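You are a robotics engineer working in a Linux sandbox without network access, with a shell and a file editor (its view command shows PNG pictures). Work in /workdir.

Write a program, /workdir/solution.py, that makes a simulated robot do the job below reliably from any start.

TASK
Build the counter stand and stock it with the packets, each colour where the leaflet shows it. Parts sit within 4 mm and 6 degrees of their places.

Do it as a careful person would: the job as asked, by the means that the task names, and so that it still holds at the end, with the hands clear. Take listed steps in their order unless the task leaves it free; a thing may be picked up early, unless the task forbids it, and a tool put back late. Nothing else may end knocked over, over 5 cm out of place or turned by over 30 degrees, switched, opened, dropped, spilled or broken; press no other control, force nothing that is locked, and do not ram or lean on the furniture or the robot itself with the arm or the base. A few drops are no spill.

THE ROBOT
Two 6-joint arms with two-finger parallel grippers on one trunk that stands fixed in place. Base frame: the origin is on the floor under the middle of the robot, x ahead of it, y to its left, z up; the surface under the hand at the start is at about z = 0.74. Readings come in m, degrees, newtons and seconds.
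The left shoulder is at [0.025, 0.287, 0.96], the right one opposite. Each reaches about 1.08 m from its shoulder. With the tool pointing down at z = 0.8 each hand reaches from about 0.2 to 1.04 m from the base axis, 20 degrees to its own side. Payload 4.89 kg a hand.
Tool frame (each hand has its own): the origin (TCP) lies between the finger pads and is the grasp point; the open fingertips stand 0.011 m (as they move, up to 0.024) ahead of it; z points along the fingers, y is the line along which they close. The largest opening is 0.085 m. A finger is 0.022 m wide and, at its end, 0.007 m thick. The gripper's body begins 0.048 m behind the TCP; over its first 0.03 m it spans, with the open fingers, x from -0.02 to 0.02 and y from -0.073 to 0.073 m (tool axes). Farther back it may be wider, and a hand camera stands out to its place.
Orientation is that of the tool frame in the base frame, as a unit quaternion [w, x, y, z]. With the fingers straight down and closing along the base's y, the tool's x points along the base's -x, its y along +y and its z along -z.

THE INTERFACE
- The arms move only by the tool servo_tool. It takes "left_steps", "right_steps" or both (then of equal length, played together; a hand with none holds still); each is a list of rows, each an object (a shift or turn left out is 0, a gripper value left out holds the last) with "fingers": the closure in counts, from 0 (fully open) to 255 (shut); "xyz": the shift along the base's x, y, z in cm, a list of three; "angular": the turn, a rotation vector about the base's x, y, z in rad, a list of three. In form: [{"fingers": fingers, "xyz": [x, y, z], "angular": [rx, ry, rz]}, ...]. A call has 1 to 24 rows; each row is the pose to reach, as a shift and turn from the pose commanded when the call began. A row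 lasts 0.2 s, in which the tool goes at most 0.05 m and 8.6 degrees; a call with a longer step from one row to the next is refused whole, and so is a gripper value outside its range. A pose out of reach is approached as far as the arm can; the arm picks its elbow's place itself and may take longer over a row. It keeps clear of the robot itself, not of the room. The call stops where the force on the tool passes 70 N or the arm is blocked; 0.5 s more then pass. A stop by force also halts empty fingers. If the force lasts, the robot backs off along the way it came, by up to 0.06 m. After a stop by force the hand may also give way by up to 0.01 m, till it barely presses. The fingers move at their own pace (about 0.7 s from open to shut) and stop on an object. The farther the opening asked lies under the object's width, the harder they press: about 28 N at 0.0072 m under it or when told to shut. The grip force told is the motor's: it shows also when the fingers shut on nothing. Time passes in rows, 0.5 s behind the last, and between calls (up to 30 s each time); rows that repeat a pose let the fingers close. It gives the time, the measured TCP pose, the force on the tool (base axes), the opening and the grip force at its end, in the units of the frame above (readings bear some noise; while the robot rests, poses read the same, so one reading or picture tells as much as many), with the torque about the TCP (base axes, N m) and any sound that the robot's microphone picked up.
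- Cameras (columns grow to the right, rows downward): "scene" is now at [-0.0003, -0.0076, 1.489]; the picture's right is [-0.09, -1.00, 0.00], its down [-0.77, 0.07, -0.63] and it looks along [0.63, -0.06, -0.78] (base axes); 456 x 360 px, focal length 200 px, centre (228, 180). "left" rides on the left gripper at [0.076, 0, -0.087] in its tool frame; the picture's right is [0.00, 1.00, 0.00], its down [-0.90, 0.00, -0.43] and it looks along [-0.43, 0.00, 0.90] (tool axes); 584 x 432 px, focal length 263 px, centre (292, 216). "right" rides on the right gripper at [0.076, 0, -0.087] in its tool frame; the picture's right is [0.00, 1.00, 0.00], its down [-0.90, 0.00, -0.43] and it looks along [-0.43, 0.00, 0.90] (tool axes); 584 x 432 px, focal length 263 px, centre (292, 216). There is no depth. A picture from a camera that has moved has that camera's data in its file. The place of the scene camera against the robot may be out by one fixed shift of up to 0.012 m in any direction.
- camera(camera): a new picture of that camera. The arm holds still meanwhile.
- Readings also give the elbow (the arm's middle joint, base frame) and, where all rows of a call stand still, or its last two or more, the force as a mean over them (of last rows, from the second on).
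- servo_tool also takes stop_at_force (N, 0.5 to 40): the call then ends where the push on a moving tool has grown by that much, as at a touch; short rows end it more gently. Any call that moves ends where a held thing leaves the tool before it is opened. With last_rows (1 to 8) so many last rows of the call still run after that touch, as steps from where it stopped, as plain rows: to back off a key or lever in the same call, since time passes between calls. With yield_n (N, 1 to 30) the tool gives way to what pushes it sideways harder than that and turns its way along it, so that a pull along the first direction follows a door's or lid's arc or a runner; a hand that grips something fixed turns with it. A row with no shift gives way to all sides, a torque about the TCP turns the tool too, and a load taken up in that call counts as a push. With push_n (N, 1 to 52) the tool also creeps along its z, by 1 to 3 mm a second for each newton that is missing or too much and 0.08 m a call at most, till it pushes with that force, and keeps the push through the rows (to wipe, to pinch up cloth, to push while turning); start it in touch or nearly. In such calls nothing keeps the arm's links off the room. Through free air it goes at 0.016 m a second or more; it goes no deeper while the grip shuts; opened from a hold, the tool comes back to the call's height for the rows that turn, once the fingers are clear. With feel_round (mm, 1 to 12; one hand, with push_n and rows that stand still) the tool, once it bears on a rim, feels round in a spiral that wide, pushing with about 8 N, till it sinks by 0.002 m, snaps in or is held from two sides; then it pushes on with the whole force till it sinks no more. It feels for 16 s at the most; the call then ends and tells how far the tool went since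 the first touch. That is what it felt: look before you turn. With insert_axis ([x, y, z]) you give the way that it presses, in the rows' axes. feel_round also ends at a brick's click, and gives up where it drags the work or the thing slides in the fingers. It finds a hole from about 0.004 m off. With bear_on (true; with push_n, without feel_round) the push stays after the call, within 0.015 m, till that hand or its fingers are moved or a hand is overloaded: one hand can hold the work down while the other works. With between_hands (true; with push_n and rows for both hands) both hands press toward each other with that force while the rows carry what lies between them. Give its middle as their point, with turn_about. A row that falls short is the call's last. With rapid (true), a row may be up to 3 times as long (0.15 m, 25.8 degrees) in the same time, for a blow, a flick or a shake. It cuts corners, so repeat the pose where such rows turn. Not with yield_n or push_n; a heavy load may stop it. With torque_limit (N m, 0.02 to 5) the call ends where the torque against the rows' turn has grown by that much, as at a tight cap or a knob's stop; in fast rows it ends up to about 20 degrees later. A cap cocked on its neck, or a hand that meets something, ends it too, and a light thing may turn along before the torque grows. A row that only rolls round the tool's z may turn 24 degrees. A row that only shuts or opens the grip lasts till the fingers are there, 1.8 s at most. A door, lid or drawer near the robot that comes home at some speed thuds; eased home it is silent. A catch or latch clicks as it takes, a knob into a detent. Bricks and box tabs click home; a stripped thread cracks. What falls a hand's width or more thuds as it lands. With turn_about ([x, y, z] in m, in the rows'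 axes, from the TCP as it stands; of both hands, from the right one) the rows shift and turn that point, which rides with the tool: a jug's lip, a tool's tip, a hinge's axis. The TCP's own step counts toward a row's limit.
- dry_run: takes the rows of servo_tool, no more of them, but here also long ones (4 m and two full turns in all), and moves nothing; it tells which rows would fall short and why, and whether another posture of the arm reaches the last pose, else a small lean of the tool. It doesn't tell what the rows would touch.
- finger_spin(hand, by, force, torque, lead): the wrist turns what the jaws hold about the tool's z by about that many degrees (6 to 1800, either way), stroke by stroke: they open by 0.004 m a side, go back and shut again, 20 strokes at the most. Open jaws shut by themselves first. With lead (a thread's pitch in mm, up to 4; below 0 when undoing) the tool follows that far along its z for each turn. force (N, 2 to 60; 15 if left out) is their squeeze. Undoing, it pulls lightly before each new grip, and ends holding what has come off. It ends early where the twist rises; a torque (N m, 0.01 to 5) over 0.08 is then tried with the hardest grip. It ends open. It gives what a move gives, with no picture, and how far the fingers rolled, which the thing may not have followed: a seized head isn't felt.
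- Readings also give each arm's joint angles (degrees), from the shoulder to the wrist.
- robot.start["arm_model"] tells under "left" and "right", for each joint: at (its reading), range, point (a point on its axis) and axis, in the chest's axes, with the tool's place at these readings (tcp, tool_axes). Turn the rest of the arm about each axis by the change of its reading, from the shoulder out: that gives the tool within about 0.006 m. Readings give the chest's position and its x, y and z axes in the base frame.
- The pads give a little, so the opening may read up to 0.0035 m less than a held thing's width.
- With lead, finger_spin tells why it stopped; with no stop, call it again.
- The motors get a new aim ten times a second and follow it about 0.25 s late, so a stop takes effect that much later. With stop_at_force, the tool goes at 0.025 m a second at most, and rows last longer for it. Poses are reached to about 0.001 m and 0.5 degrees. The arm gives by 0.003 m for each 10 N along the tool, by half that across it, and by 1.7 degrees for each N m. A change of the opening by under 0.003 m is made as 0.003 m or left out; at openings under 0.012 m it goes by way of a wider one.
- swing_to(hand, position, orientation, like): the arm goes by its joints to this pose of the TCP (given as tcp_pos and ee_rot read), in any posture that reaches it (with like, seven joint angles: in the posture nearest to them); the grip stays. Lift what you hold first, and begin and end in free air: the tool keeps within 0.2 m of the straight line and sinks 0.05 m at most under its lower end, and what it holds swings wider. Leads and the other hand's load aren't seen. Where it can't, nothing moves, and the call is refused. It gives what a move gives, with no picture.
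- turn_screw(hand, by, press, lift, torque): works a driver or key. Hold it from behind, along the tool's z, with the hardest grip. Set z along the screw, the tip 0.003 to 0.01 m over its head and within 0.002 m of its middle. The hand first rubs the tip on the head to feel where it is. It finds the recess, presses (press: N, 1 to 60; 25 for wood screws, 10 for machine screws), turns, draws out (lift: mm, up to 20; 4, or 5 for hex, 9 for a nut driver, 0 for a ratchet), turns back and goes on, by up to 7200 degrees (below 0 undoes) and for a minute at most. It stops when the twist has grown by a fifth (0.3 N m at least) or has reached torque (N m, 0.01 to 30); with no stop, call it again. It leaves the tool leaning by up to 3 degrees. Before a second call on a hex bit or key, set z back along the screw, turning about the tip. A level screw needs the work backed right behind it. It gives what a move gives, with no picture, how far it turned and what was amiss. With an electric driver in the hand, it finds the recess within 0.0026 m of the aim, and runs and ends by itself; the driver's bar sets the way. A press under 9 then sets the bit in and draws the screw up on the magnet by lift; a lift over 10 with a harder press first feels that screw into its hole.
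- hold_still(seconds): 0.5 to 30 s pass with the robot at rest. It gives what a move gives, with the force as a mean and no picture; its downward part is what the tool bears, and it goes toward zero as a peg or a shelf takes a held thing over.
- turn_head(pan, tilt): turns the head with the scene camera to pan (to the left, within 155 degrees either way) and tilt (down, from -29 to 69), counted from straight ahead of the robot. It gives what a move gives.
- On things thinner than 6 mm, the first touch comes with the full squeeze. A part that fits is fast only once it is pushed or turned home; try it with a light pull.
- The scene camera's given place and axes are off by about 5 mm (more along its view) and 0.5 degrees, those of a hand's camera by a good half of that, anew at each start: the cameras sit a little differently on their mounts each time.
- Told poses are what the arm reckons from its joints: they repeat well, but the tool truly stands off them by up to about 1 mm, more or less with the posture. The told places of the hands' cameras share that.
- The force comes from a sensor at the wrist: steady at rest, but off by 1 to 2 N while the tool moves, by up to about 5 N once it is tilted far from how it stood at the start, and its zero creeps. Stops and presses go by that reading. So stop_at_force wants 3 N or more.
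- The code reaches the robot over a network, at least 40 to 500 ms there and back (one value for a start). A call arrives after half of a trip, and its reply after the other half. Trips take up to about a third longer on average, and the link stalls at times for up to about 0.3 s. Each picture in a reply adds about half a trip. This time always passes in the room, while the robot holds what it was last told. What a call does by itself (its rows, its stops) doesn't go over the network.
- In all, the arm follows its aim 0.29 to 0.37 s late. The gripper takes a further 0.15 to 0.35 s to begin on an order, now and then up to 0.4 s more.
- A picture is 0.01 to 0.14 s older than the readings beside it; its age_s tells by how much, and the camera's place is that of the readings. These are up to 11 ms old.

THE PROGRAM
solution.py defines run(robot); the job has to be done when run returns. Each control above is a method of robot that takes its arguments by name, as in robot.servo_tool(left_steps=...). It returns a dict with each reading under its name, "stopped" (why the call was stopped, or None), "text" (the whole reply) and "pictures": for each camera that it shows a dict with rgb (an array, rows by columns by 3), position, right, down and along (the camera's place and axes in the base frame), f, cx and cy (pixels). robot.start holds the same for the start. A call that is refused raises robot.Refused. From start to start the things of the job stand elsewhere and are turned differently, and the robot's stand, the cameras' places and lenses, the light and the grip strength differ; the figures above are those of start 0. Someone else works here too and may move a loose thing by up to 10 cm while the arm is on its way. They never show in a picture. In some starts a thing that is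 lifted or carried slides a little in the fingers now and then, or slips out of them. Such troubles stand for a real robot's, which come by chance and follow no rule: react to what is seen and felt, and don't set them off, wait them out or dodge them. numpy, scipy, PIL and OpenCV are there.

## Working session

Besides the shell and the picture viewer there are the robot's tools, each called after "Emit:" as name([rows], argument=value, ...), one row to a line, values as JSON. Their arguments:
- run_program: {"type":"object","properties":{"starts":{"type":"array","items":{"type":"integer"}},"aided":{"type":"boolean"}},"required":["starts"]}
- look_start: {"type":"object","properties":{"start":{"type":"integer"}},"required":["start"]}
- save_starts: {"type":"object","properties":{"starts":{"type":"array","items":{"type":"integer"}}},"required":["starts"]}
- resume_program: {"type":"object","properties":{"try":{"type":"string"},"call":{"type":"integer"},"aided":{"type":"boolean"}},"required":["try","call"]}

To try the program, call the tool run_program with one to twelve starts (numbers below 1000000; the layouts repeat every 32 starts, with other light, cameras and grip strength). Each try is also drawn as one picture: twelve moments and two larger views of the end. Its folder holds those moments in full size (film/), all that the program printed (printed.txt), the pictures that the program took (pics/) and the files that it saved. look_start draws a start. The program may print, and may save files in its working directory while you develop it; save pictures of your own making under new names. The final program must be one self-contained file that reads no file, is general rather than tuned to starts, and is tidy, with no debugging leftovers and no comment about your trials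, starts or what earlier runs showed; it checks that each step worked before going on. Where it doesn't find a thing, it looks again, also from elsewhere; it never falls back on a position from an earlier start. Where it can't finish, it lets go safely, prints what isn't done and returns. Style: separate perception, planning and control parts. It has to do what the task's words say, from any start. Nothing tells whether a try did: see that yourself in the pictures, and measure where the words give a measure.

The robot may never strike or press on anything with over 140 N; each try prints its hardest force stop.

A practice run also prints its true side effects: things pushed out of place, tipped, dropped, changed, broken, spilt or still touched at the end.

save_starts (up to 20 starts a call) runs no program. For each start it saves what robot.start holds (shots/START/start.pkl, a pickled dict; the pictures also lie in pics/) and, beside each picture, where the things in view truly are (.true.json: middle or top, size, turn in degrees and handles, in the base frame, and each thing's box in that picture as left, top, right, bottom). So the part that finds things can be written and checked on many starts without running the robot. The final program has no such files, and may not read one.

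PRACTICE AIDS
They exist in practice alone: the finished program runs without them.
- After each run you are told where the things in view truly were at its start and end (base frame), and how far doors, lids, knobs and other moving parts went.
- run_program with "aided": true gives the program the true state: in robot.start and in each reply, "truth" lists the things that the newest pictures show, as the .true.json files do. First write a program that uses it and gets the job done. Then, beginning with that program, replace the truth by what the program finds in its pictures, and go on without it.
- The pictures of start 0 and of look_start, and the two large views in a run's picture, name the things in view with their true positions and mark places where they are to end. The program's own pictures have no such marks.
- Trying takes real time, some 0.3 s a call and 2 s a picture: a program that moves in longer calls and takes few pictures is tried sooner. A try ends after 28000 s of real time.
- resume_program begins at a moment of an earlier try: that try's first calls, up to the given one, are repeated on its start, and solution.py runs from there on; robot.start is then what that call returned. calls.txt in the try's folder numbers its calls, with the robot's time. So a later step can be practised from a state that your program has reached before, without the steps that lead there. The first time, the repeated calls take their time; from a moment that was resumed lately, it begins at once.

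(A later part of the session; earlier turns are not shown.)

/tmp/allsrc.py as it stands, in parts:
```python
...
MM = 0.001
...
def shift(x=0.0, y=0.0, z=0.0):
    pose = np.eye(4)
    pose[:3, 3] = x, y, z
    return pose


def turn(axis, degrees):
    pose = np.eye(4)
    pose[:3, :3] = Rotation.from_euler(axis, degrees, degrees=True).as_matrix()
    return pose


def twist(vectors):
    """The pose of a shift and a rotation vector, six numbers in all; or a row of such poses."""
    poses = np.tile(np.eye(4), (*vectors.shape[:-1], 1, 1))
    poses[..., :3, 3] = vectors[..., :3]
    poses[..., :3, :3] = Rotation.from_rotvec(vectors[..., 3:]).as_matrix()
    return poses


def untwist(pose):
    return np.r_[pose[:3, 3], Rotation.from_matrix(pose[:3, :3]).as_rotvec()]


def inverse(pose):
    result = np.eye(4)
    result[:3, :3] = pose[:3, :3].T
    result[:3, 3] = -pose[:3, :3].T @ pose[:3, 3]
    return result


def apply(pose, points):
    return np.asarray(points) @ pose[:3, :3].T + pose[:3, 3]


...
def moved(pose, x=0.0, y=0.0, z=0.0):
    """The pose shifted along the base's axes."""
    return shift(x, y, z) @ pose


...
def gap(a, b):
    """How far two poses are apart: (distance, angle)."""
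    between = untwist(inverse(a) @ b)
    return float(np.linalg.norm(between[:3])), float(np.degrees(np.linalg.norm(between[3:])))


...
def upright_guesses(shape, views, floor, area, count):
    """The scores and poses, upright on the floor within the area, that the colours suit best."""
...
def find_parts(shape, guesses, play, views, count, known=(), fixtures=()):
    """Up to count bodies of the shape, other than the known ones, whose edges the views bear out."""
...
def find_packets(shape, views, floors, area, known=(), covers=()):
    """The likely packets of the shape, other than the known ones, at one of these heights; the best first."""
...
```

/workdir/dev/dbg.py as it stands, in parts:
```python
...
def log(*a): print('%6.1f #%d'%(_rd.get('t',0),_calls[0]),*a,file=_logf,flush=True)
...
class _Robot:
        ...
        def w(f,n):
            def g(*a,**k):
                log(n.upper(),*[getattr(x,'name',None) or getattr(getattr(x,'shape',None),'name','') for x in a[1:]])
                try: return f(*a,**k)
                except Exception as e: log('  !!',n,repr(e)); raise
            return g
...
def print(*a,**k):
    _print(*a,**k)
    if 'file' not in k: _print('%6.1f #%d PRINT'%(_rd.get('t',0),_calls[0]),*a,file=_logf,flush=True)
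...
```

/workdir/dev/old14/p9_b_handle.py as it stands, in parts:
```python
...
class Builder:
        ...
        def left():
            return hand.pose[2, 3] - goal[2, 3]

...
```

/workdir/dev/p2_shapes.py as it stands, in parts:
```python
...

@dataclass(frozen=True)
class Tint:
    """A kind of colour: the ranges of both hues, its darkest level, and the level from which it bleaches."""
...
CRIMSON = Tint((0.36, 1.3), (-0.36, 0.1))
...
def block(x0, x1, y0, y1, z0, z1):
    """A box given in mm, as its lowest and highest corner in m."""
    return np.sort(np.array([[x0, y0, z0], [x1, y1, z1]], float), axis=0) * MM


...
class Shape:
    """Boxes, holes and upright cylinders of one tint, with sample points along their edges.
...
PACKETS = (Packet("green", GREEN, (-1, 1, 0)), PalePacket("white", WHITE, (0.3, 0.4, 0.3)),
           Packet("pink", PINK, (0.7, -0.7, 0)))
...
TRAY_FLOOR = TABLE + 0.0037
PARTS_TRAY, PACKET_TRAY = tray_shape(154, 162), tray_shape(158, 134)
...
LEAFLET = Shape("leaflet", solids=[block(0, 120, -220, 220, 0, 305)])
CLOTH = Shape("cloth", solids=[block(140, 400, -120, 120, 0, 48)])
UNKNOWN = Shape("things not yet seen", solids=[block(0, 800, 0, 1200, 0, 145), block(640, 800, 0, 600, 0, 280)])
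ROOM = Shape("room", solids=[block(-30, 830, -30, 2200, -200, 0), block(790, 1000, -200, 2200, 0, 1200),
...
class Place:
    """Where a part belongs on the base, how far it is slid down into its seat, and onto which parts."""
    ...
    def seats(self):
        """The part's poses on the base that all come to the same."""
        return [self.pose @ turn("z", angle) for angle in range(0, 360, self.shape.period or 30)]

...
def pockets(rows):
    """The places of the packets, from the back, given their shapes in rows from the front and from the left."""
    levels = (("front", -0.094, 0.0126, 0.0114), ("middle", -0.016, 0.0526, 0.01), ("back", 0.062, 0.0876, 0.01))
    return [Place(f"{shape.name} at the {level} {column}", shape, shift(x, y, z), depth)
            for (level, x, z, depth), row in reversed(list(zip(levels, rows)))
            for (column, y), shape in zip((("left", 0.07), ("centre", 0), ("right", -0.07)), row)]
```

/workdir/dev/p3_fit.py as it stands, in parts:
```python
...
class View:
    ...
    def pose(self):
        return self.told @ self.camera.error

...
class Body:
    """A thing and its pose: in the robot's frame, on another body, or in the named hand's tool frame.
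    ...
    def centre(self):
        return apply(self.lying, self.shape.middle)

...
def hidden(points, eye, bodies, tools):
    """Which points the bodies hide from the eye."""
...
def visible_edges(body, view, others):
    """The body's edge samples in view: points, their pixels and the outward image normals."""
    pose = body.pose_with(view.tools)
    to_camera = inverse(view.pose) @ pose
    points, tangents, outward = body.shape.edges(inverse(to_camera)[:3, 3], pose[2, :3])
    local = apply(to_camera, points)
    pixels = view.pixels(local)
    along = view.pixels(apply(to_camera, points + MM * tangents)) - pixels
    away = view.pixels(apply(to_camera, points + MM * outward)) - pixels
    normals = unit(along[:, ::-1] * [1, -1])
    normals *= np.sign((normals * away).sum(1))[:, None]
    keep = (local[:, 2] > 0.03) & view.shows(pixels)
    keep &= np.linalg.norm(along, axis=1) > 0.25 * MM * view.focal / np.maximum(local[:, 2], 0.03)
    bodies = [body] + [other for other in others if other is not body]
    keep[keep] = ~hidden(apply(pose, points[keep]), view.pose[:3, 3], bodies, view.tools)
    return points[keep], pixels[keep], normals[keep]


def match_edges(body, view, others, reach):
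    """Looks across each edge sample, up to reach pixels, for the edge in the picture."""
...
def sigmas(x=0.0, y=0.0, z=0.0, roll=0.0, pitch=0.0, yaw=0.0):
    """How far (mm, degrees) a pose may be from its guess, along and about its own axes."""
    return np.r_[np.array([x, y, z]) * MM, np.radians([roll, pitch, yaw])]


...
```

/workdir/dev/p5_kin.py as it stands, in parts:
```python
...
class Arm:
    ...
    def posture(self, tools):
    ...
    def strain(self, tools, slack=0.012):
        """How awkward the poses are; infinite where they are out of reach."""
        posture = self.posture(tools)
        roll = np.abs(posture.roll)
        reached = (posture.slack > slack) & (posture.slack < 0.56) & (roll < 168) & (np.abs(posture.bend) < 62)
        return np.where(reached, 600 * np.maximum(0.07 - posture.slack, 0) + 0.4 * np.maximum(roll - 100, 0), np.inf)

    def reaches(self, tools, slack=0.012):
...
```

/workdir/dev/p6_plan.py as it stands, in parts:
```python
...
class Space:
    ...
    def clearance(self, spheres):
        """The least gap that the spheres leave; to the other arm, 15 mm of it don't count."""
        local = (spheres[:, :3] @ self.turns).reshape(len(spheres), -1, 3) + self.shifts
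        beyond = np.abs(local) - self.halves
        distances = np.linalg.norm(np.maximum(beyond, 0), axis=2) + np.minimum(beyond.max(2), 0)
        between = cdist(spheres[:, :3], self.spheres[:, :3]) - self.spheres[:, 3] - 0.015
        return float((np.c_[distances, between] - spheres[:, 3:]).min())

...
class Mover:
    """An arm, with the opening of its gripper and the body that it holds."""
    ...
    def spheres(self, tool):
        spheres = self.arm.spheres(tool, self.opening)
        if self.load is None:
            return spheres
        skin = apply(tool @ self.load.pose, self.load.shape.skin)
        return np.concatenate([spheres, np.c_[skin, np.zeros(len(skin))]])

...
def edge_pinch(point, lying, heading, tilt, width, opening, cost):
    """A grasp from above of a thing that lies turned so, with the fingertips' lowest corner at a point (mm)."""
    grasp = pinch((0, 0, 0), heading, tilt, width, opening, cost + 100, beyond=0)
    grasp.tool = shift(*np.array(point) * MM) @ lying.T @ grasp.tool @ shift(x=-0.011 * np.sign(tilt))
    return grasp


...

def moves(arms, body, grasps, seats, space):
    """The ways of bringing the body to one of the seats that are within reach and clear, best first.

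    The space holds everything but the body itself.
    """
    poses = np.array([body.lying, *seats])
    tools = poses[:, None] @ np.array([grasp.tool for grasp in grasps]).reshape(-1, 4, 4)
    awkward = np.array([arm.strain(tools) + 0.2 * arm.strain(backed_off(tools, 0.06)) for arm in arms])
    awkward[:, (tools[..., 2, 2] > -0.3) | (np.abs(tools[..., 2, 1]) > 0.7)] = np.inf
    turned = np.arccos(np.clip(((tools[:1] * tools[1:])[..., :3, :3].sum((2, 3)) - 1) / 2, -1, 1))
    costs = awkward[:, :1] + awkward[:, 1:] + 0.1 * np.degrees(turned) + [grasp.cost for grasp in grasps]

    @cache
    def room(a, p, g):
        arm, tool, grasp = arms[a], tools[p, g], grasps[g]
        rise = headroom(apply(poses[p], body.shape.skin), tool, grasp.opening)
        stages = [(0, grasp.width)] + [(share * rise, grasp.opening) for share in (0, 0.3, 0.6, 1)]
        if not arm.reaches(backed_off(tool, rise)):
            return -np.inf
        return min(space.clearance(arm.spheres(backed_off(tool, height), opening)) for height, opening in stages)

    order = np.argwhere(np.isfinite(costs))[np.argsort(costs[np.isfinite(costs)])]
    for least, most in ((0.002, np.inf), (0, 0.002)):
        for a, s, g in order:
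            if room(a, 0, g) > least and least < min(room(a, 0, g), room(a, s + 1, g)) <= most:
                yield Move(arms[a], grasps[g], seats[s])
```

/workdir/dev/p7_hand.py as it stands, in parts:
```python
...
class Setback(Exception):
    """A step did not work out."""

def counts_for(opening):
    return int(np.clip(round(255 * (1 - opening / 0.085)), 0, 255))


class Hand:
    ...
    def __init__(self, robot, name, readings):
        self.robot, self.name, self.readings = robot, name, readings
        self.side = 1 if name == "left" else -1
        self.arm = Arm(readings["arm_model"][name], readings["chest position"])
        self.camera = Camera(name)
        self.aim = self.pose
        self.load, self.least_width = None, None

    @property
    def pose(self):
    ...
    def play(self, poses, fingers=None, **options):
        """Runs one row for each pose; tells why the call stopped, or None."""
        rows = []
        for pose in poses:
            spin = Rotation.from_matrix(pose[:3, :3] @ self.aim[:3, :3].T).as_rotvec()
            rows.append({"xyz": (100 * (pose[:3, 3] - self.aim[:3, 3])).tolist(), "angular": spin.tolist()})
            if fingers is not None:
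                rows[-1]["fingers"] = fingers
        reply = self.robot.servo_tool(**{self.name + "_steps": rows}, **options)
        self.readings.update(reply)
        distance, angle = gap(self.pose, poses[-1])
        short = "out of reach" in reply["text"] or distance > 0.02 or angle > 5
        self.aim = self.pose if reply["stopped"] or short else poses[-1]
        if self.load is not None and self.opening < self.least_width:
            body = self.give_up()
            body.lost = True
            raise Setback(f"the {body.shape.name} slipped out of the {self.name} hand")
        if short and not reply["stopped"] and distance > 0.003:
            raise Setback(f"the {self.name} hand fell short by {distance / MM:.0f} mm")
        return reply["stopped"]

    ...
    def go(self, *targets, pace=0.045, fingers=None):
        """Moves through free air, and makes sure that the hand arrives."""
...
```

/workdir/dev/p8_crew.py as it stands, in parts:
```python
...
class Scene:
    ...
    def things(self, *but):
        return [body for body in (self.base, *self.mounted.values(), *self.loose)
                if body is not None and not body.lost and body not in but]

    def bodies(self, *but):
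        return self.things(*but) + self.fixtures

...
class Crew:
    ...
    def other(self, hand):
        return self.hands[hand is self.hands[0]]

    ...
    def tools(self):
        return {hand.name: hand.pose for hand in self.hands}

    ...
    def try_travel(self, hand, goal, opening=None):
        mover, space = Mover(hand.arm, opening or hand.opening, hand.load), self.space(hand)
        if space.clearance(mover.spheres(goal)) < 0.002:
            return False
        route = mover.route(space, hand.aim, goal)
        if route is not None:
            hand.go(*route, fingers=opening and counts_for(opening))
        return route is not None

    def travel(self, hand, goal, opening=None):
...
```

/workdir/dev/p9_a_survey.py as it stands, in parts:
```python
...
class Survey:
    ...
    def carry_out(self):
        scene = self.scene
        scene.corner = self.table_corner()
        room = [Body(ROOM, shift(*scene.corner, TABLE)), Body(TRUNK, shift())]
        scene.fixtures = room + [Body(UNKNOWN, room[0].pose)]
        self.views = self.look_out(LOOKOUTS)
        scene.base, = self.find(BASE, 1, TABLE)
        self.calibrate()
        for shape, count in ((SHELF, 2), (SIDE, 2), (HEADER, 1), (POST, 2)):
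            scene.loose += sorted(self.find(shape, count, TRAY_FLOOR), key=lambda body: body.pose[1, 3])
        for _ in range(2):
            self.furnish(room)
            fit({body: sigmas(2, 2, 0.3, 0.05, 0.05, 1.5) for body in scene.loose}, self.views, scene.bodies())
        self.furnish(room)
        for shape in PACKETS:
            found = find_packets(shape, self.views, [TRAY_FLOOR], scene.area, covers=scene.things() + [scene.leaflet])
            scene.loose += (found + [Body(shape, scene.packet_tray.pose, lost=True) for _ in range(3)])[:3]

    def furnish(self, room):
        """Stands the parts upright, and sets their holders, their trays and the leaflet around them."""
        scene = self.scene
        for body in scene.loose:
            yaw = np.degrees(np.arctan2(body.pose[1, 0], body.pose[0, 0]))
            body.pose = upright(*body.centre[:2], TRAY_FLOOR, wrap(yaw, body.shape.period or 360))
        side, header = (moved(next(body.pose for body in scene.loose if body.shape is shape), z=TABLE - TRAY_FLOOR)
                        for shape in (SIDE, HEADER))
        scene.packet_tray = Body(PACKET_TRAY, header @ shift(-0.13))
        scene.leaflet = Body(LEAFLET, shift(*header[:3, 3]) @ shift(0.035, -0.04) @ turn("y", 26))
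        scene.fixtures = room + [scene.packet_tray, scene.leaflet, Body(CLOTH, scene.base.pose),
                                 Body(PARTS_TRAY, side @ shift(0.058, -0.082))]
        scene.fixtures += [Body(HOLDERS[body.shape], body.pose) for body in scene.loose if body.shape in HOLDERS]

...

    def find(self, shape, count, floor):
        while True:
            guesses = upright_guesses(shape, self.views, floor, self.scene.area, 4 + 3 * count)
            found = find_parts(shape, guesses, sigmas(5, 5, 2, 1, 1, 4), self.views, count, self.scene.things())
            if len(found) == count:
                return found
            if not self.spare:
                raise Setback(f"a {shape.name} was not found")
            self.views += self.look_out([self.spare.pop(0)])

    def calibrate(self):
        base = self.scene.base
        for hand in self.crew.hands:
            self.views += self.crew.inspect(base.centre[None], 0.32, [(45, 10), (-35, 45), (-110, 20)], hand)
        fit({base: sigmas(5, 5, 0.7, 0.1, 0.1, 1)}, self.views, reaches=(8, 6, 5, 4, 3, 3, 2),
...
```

```bash
cd /workdir/runs; cat > /workdir/dev/feel.py <<'E'
import re,glob,sys
for run in sorted(g for a in sys.argv[1:] for g in glob.glob('/workdir/runs/%s_*'%a)):
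    L=open(run+'/log.txt').read().split('\n'); o=run[-3:]; name=None; cur=None
    for l in L:
        m=re.search(r'FILL (.*)',l)
        if m: name=m.group(1)
        if 'SET_IN' in l and 'packet' not in name: cur=[]
        m=re.search(r" ([LR]) \d+ f None \{'stop_at_force': (\d+)\} \(([-\d.]+) ([-\d.]+) ([-\d.]+)",l)
        if m and cur is not None: cur.append((m.group(1),int(m.group(2)),float(m.group(3)),float(m.group(4))))
        if cur is not None and ('LEAVE' in l or 'PRINT' in l):
            if cur: o+=' | %s %s%d %+.1f %+.1f%s'%(''.join(w[:2] for w in name.split()),cur[0][0],sum(c[1]<10 for c in cur),cur[-1][2]-cur[0][2],cur[-1][3]-cur[0][3],'!' if 'PRINT' in l else '')
            cur=None
    print(o)
E
python3 /workdir/dev/feel.py 014 018
```

```text
t64
t65 | risi L1 -0.1 -0.9 | lesi L1 -1.1 +0.2 | losh L1 -0.3 -0.4 | upsh L1 -0.3 -0.2 | ripo L1 -0.1 -0.2 | lepo L1 +1.2 -0.9 | he R1 +0.9 -0.2
t66 | risi L1 +0.0 -0.5 | lesi L1 +0.1 +0.3 | losh L1 +0.3 -0.5 | upsh L1 -0.4 -0.5 | ripo L1 -1.0 +0.3 | lepo L1 -0.2 -0.8 | he R1 +0.5 -0.3
t67 | risi L1 +0.1 -0.2
t68 | risi L1 +0.1 -0.3 | lesi L3 +0.1 +1.1 | losh L1 +0.4 -1.6 | upsh L1 +0.0 +0.2 | ripo L1 -1.1 -0.1 | lepo L1 +0.5 -0.4 | he R1 +0.5 +0.4
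t69 | risi L1 +0.1 -0.3 | lesi L1 -1.0 -0.5 | losh L1 +0.1 -0.2 | upsh L1 +0.4 -1.6 | ripo L1 +0.6 -0.8 | lepo L1 +1.1 -0.3 | he R1 +0.7 -0.6
t70 | risi R1 +0.4 -0.5 | lesi L1 +0.2 +0.0 | losh R1 +0.2 +0.8 | upsh R9 +1.1 -1.4! | upsh R1 -0.5 +0.3 | ripo R9 +2.2 -0.4! | ripo R9 +1.6 -0.9! | ripo R9 +1.2 -1.6! | ripo R9 +2.2 -1.3! | ripo R9 +1.4 -1.1! | ripo R9 +1.7 -1.1! | ripo R9 +1.5 -2.1!
t71
t72 | risi L2 +1.0 +0.3 | lesi L2 +0.3 -0.1 | losh L1 +0.2 -0.2 | upsh L1 -0.5 -0.4 | ripo L1 -0.4 +0.3 | lepo L1 +0.1 +0.4 | he L1 -0.1 +0.5
t73 | risi R1 +0.7 -0.1 | lesi L1 -1.0 +0.2 | losh R1 +0.3 +0.2 | upsh R1 +0.2 +0.4 | ripo R1 -0.8 +0.4 | lepo L1 +0.1 -0.3
t74 | risi L3 -0.7 +0.1 | lesi L1 +0.9 -0.7 | losh L1 +0.0 -0.4 | upsh L1 +0.1 -0.2 | ripo L1 -0.1 -0.2 | lepo L1 +0.9 +0.1 | he R2 +3.3 +2.2
t75 | risi R1 +0.2 -0.2 | lesi L1 +0.2 -0.3 | losh R1 +0.0 -0.2 | upsh R1 -0.4 +0.5 | ripo R1 +0.1 -0.3 | lepo L1 -0.1 +0.0 | he R1 +1.0 +0.1
t76 | risi L1 -0.1 +0.3 | lesi L1 +0.1 +0.2 | losh L1 +1.2 -0.1 | upsh L1 +0.1 -0.5 | ripo L1 -0.4 +0.1 | lepo L1 -0.3 +1.2 | he R1 +0.0 -1.3
t77 | risi L3 +0.9 +1.6 | lesi L1 +0.2 -0.5 | losh L1 +0.5 +0.4 | upsh L1 +0.2 -1.1 | ripo L1 +0.3 +0.8 | lepo L1 +0.4 -0.2 | he R1 -0.3 -0.5
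t78
t79 | risi L1 +0.1 -0.9 | lesi L1 +0.2 +0.0 | losh L1 +0.4 -1.1 | upsh L1 +0.1 +0.2 | ripo L1 +0.1 -0.2 | lepo L1 +0.4 -0.1 | he R2 +2.9 +1.3
t80 | risi R1 -0.2 +0.2 | lesi L1 +0.1 -0.1 | losh R1 +0.6 -0.1 | upsh L1 +0.1 -0.2 | ripo R1 -0.1 +0.2 | lepo L1 +0.0 -0.7 | he R2 +1.6 +0.3
t81 | risi L9 +0.9 -1.9! | risi L3 -0.5 +0.6 | lesi L1 +0.4 +0.2 | losh L1 +0.7 -0.2 | upsh L1 +0.0 -1.0 | ripo L1 +0.2 +0.2 | lepo L1 +0.5 -0.2 | he R2 +2.6 +0.2
```

```bash
cd /workdir/dev; cat > moves.py <<'E'
import pickle,glob,sys,numpy as np
for run in sorted(g for a in sys.argv[1:] for g in glob.glob('/workdir/runs/%s_*'%a)):
    seen=[]; o=''
    for k,f in enumerate(sorted(glob.glob(run+'/v[0-9]*.pkl'))):
        q=pickle.load(open(f,'rb'))
        for t in q['truth'] or []:
            c=np.array(t['centre'])
            if any(n==t['name'] and np.linalg.norm(c-p)<.008 for n,p in seen): continue
            seen.append((t['name'],c))
            near=min(np.linalg.norm(T[:3,3]-c) for T in q['tools'].values())
            base=[p for n,p in seen if n=='stand base'][-1:] 
            if k>10 and near>.075 and not(base and t['name']!='stand base' and np.abs(c-base[0])[:2].max()<.13): o+=' v%d %s %s y%.0f t%.0f;'%(k,t['name'].split()[1],c,t['yaw'],t['tilt'])
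    print(run[-11:],o)
E
python3 moves.py 012 013 014 018
```

```text
Traceback (most recent call last):
  File "/workdir/dev/moves.py", line 10, in <module>
    near=min(np.linalg.norm(T[:3,3]-c) for T in q['tools'].values())
                                                ~^^^^^^^^^
KeyError: 'tools'
```

```bash
cd /workdir/dev; sed -i "s/for T in q\['tools'\].values()/for T in (q.get('tools') or {0:q['tool']}).values()/" moves.py; python3 moves.py 012 013 014 018
```

```text
012_start35 
012_start40 
012_start41 
012_start49 
012_start54 
012_start60 
013_start14 
013_start33 
014_start64 
014_start65 
014_start66 
014_start67  v19 side [0.744 0.312 0.762] y-84 t90;
014_start68 
014_start69 
014_start70 
014_start71 
014_start72  v18 packet [ 0.825 -0.265  0.747] y-90 t0;Traceback (most recent call last):
  File "/workdir/dev/moves.py", line 12, in <module>
    if k>10 and near>.075 and not(base and t['name']!='stand base' and np.abs(c-base[0])[:2].max()<.13): o+=' v%d %s %s y%.0f t%.0f;'%(k,t['name'].split()[1],c,t['yaw'],t['tilt'])
                                                                                                                                         ~~~~~~~~~~~~~~~~~^^^
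IndexError: list index out of range
```

```bash
cd /workdir/dev; sed -i "s/' v%d %s %s y%.0f t%.0f;'%(k,t\['name'\].split()\[1\]/' v%d %s %s y%.0f t%.0f;'%(k,t['name'].split()[-1]/" moves.py; python3 moves.py 014 018 | tail -10 | cut -c1-400
```

```text
014_start64 
014_start65 
014_start66 
014_start67  v19 side [0.744 0.312 0.762] y-84 t90;
014_start68 
014_start69 
014_start70 
014_start71 
014_start72  v18 tray [ 0.825 -0.265  0.747] y-90 t0;Traceback (most recent call last):
  File "/workdir/dev/moves.py", line 12, in <module>
    if k>10 and near>.075 and not(base and t['name']!='stand base' and np.abs(c-base[0])[:2].max()<.13): o+=' v%d %s %s y%.0f t%.0f;'%(k,t['name'].split()[-1],c,t['yaw'],t['tilt'])
                                                                                                                                                                 ~^^^^^^^
KeyError: 'yaw'
```

```bash
cd /workdir/dev; sed -i "s/t\['yaw'\],t\['tilt'\])/t.get('yaw',0),t.get('tilt',0))/" moves.py; python3 moves.py 014 018 | tail -10 | cut -c1-400; python3 - <<'E'
import pickle,glob,collections
c=collections.Counter()
for f in sorted(glob.glob('/workdir/runs/01[48]_*/v*.pkl')):
    for t in pickle.load(open(f,'rb'))['truth'] or []:
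        k=(f.split('/')[3],t['name'])
        if t['name'] not in ('header sign', 'sign post', 'stepped side', 'stand base', 'pocket shelf', 'shop packet'):
            if not c[k]: print(f[14:],t)
            c[k]+=1
E
```

```text
014_start72  v18 tray [ 0.825 -0.265  0.747] y-90 t0;
014_start73  v14 packet [ 0.829 -0.515  0.753] y-85 t0; v20 napkin [ 1.007 -0.176  0.761] y0 t0; v20 tray [0.77  0.115 0.753] y-90 t0; v20 tray [ 0.775 -0.515  0.747] y-90 t0; v20 leaflet [ 1.035 -0.56   0.873] y-90 t0; v25 t-shirt [0.772 0.675 0.771] y-89 t0;
018_start74 
018_start75 
018_start76 
018_start77 
018_start78 
018_start79  v183 packet [ 0.72  -0.232  0.753] y-30 t0;
018_start80 
018_start81  v123 packet [ 0.7   -0.418  0.753] y175 t0;
014_start72/v005_left.pkl {'name': 'napkin', 'centre': [1.058, 0.074, 0.76], 'corners': [[0.935, 0.098, 0.755], [0.932, -0.018, 0.756], [1.164, 0.025, 0.752], [1.116, 0.137, 0.741]], 'top_z': 0.8, 'own_corners': [[1.165, 0.035, 0.741], [1.116, 0.137, 0.741], [1.087, 0.148, 0.741], [0.932, -0.018, 0.756]], 'lies_open': 0.26}
014_start72/v006_left.pkl {'name': 'stand parts tray', 'centre': [0.82, 0.365, 0.753], 'size': [0.33, 0.31, 0.026], 'yaw': -90.0, 'tilt': 0, 'foot_top_z': [0.74, 0.766]}
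014_start72/v018_right.pkl {'name': 'shop packet tray', 'centre': [0.825, -0.265, 0.747], 'size': [0.27, 0.32, 0.014], 'yaw': -90.0, 'tilt': 0, 'foot_top_z': [0.74, 0.754]}
014_start73/v020_right.pkl {'name': 'napkin', 'centre': [1.007, -0.176, 0.761], 'corners': [[0.885, -0.157, 0.781], [0.883, -0.268, 0.755], [1.114, -0.225, 0.751], [1.066, -0.113, 0.741]], 'top_z': 0.802, 'own_corners': [[1.115, -0.215, 0.741], [1.066, -0.113, 0.741], [1.044, -0.102, 0.744], [0.883, -0.268, 0.755]], 'lies_open': 0.26}
014_start73/v020_right.pkl {'name': 'stand parts tray', 'centre': [0.77, 0.115, 0.753], 'size': [0.33, 0.31, 0.026], 'yaw': -90.0, 'tilt': 0, 'foot_top_z': [0.74, 0.766]}
014_start73/v020_right.pkl {'name': 'shop packet tray', 'centre': [0.775, -0.515, 0.747], 'size': [0.27, 0.32, 0.014], 'yaw': -90.0, 'tilt': 0, 'foot_top_z': [0.74, 0.754]}
014_start73/v020_right.pkl {'name': 'counter stand leaflet', 'centre': [1.035, -0.56, 0.873], 'size': [0.42, 0.193, 0.265], 'yaw': -90.0, 'tilt': 0, 'foot_top_z': [0.74, 1.005]}
014_start73/v025_right.pkl {'name': 'folded t-shirt', 'centre': [0.772, 0.675, 0.771], 'size': [0.189, 0.229, 0.021], 'yaw': -89.0, 'tilt': 0, 'foot_top_z': [0.758, 0.783]}
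```

```bash
cd /workdir/dev; python3 - <<'E'
import re,glob,numpy as np
np.set_printoptions(precision=2,suppress=True)
A=[]
for run in sorted(glob.glob('/workdir/runs/018_*')):
    for h in 'LR':
        d=[]
        for l in open(run+'/log.txt'):
            m=re.search(r'   %s (\d+) f \S+  \(.*?\) d \[(.*?)\]'%h,l)
            if m and 'stopped' not in l and 'reach' not in l and 3<=int(m.group(1))<=21: d.append([float(x) for x in m.group(2).split()])
        d=np.array(d); d=d[np.abs(d).max(1)<3]
        if len(d)>20: print(run[-2:],h,len(d),'mean',d.mean(0),'rms',np.sqrt((d**2).mean(0)),'step',np.diff(d,axis=0).std(0)/1.414)
E
```

```text
74 L 84 mean [-0.27  0.1  -0.06] rms [0.5  0.53 0.37] step [0.29 0.29 0.33]
74 R 137 mean [-0.06  0.04  0.04] rms [0.42 0.55 0.4 ] step [0.26 0.31 0.29]
75 L 59 mean [-0.48 -0.02 -0.5 ] rms [0.58 0.37 0.62] step [0.28 0.32 0.28]
75 R 157 mean [-0.41 -0.03 -0.53] rms [0.72 0.37 0.64] step [0.27 0.32 0.29]
76 L 64 mean [-0.52  0.04 -0.15] rms [0.59 0.37 0.36] step [0.24 0.31 0.29]
76 R 109 mean [ 0.24  0.15 -0.01] rms [0.48 0.32 0.35] step [0.27 0.26 0.26]
77 L 102 mean [-0.49  0.16 -0.26] rms [0.8  0.53 0.42] step [0.27 0.32 0.29]
77 R 177 mean [-0.14  0.01 -0.02] rms [0.35 0.32 0.36] step [0.29 0.27 0.29]
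78 L 71 mean [ 0.12 -0.17 -0.43] rms [0.29 0.33 0.54] step [0.28 0.27 0.25]
78 R 33 mean [-0.11  0.13 -0.22] rms [0.31 0.33 0.36] step [0.32 0.33 0.28]
79 L 115 mean [-0.5  -0.21 -0.06] rms [0.8  0.39 0.43] step [0.29 0.3  0.31]
79 R 169 mean [-0.04  0.01 -0.02] rms [0.64 0.34 0.35] step [0.29 0.26 0.26]
80 L 56 mean [-0.54  0.27 -0.28] rms [0.82 0.68 0.41] step [0.29 0.28 0.26]
80 R 134 mean [-0.49  0.08 -0.5 ] rms [0.63 0.44 0.65] step [0.28 0.3  0.29]
81 L 75 mean [-0.22 -0.15 -0.2 ] rms [0.4  0.42 0.4 ] step [0.25 0.28 0.28]
81 R 140 mean [-0.77 -0.4  -0.11] rms [0.95 0.52 0.31] step [0.28 0.28 0.25]
```

```bash
cd /workdir/dev; python3 - <<'E'
def sub(f,*pairs):
    s=open(f).read()
    for a,b in zip(pairs[::2],pairs[1::2]):
        assert s.count(a)==1,(f,a,s.count(a)); s=s.replace(a,b)
    open(f,'w').write(s)
sub('p2_shapes.py','CLOTH = Shape("cloth", solids=[block(140, 400, -120, 120, 0, 48)])\n','',
'''    """The places of the packets, from the back, given their shapes in rows from the front and from the left."""
    levels = (("front", -0.094, 0.0126, 0.0114), ("middle", -0.016, 0.0526, 0.01), ("back", 0.062, 0.0876, 0.01))
    return [Place(f"{shape.name} at the {level} {column}", shape, shift(x, y, z), depth)
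            for (level, x, z, depth), row in reversed(list(zip(levels, rows)))
            for (column, y), shape in zip((("left", 0.07), ("centre", 0), ("right", -0.07)), row)]
''','''    """The places of the packets, from the right, given their shapes in rows from the front and from the left."""
    levels = (("front", -0.094, 0.0126, 0.0114), ("middle", -0.016, 0.0526, 0.01), ("back", 0.062, 0.0876, 0.01))
    return [Place(f"{row[index].name} at the {level} {column}", row[index], shift(x, y, z), depth)
            for index, column, y in ((2, "right", -0.07), (1, "centre", 0), (0, "left", 0.07))
            for (level, x, z, depth), row in zip(levels, rows)]
''')
sub('p3_fit.py','''    keep[keep] = ~hidden(apply(pose, points[keep]), view.pose[:3, 3], bodies, view.tools)
''','''    keep[keep] = ~hidden(apply(pose, points[keep]), view.pose[:3, 3], bodies, view.tools)
    if body.shape.tint is CRIMSON:
        alike, spots = [other for other in bodies[1:] if other.shape.tint is CRIMSON], apply(pose, points[keep])
        keep[keep] = ~hidden(spots, 2 * spots - view.pose[:3, 3], alike, view.tools)
''','''    """The body's edge samples in view: points, their pixels and the outward image normals."""
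''','''    """The body's edge samples in view: points, their pixels and the outward image normals.

    An outline doesn't show against a body of the same colour behind it.
    """
''')
sub('p5_kin.py','''        roll = np.abs(posture.roll)
        reached = (posture.slack > slack) & (posture.slack < 0.56) & (roll < 168) & (np.abs(posture.bend) < 62)
        return np.where(reached, 600 * np.maximum(0.07 - posture.slack, 0) + 0.4 * np.maximum(roll - 100, 0), np.inf)
''','''        roll, out = np.abs(posture.roll), np.linalg.norm((posture.joints[3] - self.shoulder)[..., :2], axis=-1)
        crossing = -np.sign(self.shoulder[1]) * tools[..., 1, 3]
        reached = (posture.slack > slack) & (posture.slack < 0.645) & (out > 0.26)
        excess = np.maximum([0.07 - posture.slack, posture.slack - 0.58, crossing - 0.25, (roll - 100) / 1500], 0)
        return np.where(reached & (roll < 168) & (np.abs(posture.bend) < 62), 600 * excess.sum(0), np.inf)
''')
sub('p6_plan.py','''@dataclass
class Move:''','''def touches(body):
    """Grasps in which the shut fingertips only touch the top of the body."""
    top = inverse(body.lying) @ shift(*body.centre[:2], apply(body.lying, body.shape.skin)[:, 2].max())
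    return [edge_pinch(top[:3, 3] / MM, turn("x", 0) @ inverse(shift(*top[:3, 3])) @ top, heading, tilt, 0, 0, 0)
            for heading, tilt in product(range(0, 360, 45), (0, 15, -15, 30))]


def slides(body, space):
    """Poses to which the body can be drawn along without running into anything, the nearest first."""
    skin = apply(body.lying, body.shape.skin)
    skin = skin[skin[:, 2] > np.percentile(skin[:, 2], 25)]

    def room(step):
        return space.clearance(np.c_[skin + step, np.zeros(len(skin))])

    least = min(room(0), 0.002) - 0.001
    steps = [distance * turn("z", heading)[:3, 0] for distance in (0.02, 0.04, 0.07) for heading in range(0, 360, 45)]
    return [moved(body.lying, *step) for step in steps if all(room(step * k / 8) > least for k in range(1, 9))]


@dataclass
class Move:''',
'''def moves(arms, body, grasps, seats, space):
    """The ways of bringing the body to one of the seats that are within reach and clear, best first.

    The space holds everything but the body itself.
    """''','''def moves(arms, body, grasps, seats, space, margin, earlier=()):
    """The ways of bringing the body to one of the seats that are within reach and clear by the margin, best first.

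    The space holds everything but the body itself. Ways like the earlier moves are put off.
    """''',
'''+ [grasp.cost for grasp in grasps]

''','''+ [grasp.cost for grasp in grasps]
    for move in earlier:
        costs[arms.index(move.arm)] += [25 + 45 * (gap(move.grasp.tool, grasp.tool)[1] < 10) for grasp in grasps]

''',
'''    order = np.argwhere(np.isfinite(costs))[np.argsort(costs[np.isfinite(costs)])]
    for least, most in ((0.002, np.inf), (0, 0.002)):
        for a, s, g in order:
            if room(a, 0, g) > least and least < min(room(a, 0, g), room(a, s + 1, g)) <= most:
                yield Move(arms[a], grasps[g], seats[s])
''','''    for a, s, g in np.argwhere(np.isfinite(costs))[np.argsort(costs[np.isfinite(costs)], kind="stable")]:
        if room(a, 0, g) > margin and room(a, s + 1, g) > margin:
            yield Move(arms[a], grasps[g], seats[s])
''')
sub('p7_hand.py','''

def counts_for''','''

class OutOfReach(Setback):
    """An arm did not get to where it was sent."""


def counts_for''',
'''        self.aim = self.pose if reply["stopped"] or short else poses[-1]
''','''        self.aim = self.pose if reply["stopped"] or short or "push_n" in options else poses[-1]
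''',
'''        if short and not reply["stopped"] and distance > 0.003:
            raise Setback(''','''        if short and not reply["stopped"] and distance > 0.003:
            raise OutOfReach(''',
'''            self.aim = self.pose
            raise Setback(f"the {self.name} hand fell short by {distance / MM:.0f} mm")
''','''            self.aim = self.pose
            raise OutOfReach(f"the {self.name} hand fell short by {distance / MM:.0f} mm")
        self.aim = self.aim @ twist(0.4 * untwist(inverse(self.aim) @ self.pose))
''')
sub('p8_crew.py','''        mover, space = Mover(hand.arm, opening or hand.opening, hand.load), self.space(hand)
        if space.clearance(mover.spheres(goal)) < 0.002:
            return False
        route = mover.route(space, hand.aim, goal)
        if route is not None:
            hand.go(*route, fingers=opening and counts_for(opening))
        return route is not None
''','''        """Brings the hand to the goal, with this opening if one is given; tells whether it could."""
        mover, space = Mover(hand.arm, hand.opening if opening is None else opening, hand.load), self.space(hand)
        route = space.clearance(mover.spheres(goal)) > 0.002 and mover.route(space, hand.aim, goal)
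        if not route:
            return False
        try:
            hand.go(*route, fingers=None if opening is None else counts_for(opening))
        except OutOfReach:
            return False
        return True
''')
sub('p9_a_survey.py','''scene.leaflet, Body(CLOTH, scene.base.pose),
                                 Body(PARTS_TRAY''','''scene.leaflet, Body(PARTS_TRAY''',
'''            found = find_packets(shape, self.views, [TRAY_FLOOR], scene.area, covers=scene.things() + [scene.leaflet])
            scene.loose += (found + [Body(shape, scene.packet_tray.pose, lost=True) for _ in range(3)])[:3]
''','''            found = self.find(shape, 3, TRAY_FLOOR)
            scene.loose += found + [Body(shape, scene.packet_tray.pose, lost=True) for _ in range(3 - len(found))]
''',
'''    def find(self, shape, count, floor):
        while True:
            guesses = upright_guesses(shape, self.views, floor, self.scene.area, 4 + 3 * count)
            found = find_parts(shape, guesses, sigmas(5, 5, 2, 1, 1, 4), self.views, count, self.scene.things())
            if len(found) == count:
                return found
            if not self.spare:
''','''    def find(self, shape, count, floor):
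        """That many bodies that stand on the floor, with more pictures if need be. Packets may be left for later."""
        scene = self.scene
        while True:
            if shape in PACKETS:
                covers = [body for body in scene.things() if body.shape not in PACKETS] + [scene.leaflet]
                found = find_packets(shape, self.views, [floor], scene.area, covers=covers)[:count]
            else:
                guesses = upright_guesses(shape, self.views, floor, scene.area, 4 + 3 * count)
                found = find_parts(shape, guesses, sigmas(5, 5, 2, 1, 1, 4), self.views, count, scene.things())
            if len(found) == count or shape in PACKETS and not self.spare:
                return found
            if not self.spare:
''')
E
cat > sub.py <<'E'
def sub(f,*pairs):
    s=open('/workdir/dev/'+f).read()
    for a,b in zip(pairs[::2],pairs[1::2]):
        assert s.count(a)==1,(f,a,s.count(a)); s=s.replace(a,b)
    open('/workdir/dev/'+f,'w').write(s)
def between(f,a,b,new):
    s=open('/workdir/dev/'+f).read(); i=s.index(a); j=s.index(b,i) if b else len(s); open('/workdir/dev/'+f,'w').write(s[:i]+new+s[j:])
E
```

```text
(no output)
```

```bash
cd /workdir/dev; ls -la; wc -l p*.py; cat mk.sh; cat sub.py
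```

```text
total 10020
drwxr-xr-x 3 agent agent    4096 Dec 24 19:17 .
drwxr-xr-x 7 agent agent    4096 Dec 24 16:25 ..
-rw-r--r-- 1 agent agent 1119318 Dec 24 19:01 a.png
-rw-r--r-- 1 agent agent    1427 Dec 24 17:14 am.txt
-rw-r--r-- 1 agent agent 3271915 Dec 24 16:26 b.png
-rw-r--r-- 1 agent agent     440 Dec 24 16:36 cal0.pkl
-rw-r--r-- 1 agent agent    6564 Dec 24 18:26 dbg.py
-rw-r--r-- 1 agent agent    7843 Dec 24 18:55 devlib.py
-rw-r--r-- 1 agent agent    1891 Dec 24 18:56 ds.py
-rw-r--r-- 1 agent agent       1 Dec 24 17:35 e0.py
-rw-r--r-- 1 agent agent    2407 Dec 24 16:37 e1.py
-rw-r--r-- 1 agent agent    2642 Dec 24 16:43 e2.py
-rw-r--r-- 1 agent agent     611 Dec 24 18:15 e20.py
-rw-r--r-- 1 agent agent    2225 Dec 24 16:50 e3.py
-rw-r--r-- 1 agent agent     778 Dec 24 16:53 e4.py
-rw-r--r-- 1 agent agent     825 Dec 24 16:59 e5.py
-rw-r--r-- 1 agent agent     327 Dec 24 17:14 e6.py
-rw-r--r-- 1 agent agent    1186 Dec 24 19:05 e7.py
-rw-r--r-- 1 agent agent    2427 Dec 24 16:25 explib.py
-rw-r--r-- 1 agent agent     832 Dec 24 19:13 feel.py
-rw-r--r-- 1 agent agent    1847 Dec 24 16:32 kin0.py
-rw-r--r-- 1 agent agent 2695349 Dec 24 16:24 m0.png
-rw-r--r-- 1 agent agent 2881610 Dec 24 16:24 m1.png
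-rwxr-xr-x 1 agent agent     292 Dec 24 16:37 mk.sh
-rw-r--r-- 1 agent agent     825 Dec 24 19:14 moves.py
drwxr-xr-x 2 agent agent    4096 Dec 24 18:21 old14
-rw-r--r-- 1 agent agent    2483 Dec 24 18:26 p1_geometry.py
-rw-r--r-- 1 agent agent   14133 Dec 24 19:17 p2_shapes.py
-rw-r--r-- 1 agent agent   16809 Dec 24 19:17 p3_fit.py
-rw-r--r-- 1 agent agent    8438 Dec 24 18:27 p4_find.py
-rw-r--r-- 1 agent agent    5346 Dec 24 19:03 p4_packets.py
-rw-r--r-- 1 agent agent    4528 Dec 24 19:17 p5_kin.py
-rw-r--r-- 1 agent agent   11889 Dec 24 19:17 p6_plan.py
-rw-r--r-- 1 agent agent    4452 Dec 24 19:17 p7_hand.py
-rw-r--r-- 1 agent agent    7894 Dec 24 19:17 p8_crew.py
-rw-r--r-- 1 agent agent    7591 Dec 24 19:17 p9_a_survey.py
-rw-r--r-- 1 agent agent   16645 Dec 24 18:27 p9_b_handle.py
-rw-r--r-- 1 agent agent     365 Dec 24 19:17 sub.py
-rw-r--r-- 1 agent agent    1070 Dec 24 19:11 t.py
-rw-r--r-- 1 agent agent     538 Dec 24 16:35 t1.py
-rw-r--r-- 1 agent agent    1742 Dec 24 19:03 t10.py
-rw-r--r-- 1 agent agent    1183 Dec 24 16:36 t2.py
-rw-r--r-- 1 agent agent     100 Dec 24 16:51 t3.py
-rw-r--r-- 1 agent agent     136 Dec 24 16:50 t4.py
-rw-r--r-- 1 agent agent    1680 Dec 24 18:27 t5.py
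-rw-r--r-- 1 agent agent    1032 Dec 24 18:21 t6.py
-rw-r--r-- 1 agent agent    1197 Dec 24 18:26 t7.py
-rw-r--r-- 1 agent agent    2021 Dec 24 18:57 t8.py
-rw-r--r-- 1 agent agent    1465 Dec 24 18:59 t9.py
-rw-r--r-- 1 agent agent     978 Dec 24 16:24 tab.py
-rw-r--r-- 1 agent agent     646 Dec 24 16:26 up.py
    92 p1_geometry.py
   279 p2_shapes.py
   347 p3_fit.py
   160 p4_find.py
   111 p4_packets.py
    81 p5_kin.py
   227 p6_plan.py
   101 p7_hand.py
   166 p8_crew.py
   138 p9_a_survey.py
   366 p9_b_handle.py
  2068 total
#!/bin/bash
# mk.sh [experiment]: builds solution.py, with the hooks and an experiment if given
cd /workdir/dev
if [ -n "$1" ]; then cat p[0-9]_*.py dbg.py "$@" > ../solution.py; else cat p[0-9]_*.py > ../solution.py; fi
python3 -c "import ast;ast.parse(open('/workdir/solution.py').read())"
def sub(f,*pairs):
    s=open('/workdir/dev/'+f).read()
    for a,b in zip(pairs[::2],pairs[1::2]):
        assert s.count(a)==1,(f,a,s.count(a)); s=s.replace(a,b)
    open('/workdir/dev/'+f,'w').write(s)
def between(f,a,b,new):
    s=open('/workdir/dev/'+f).read(); i=s.index(a); j=s.index(b,i) if b else len(s); open('/workdir/dev/'+f,'w').write(s[:i]+new+s[j:])
```

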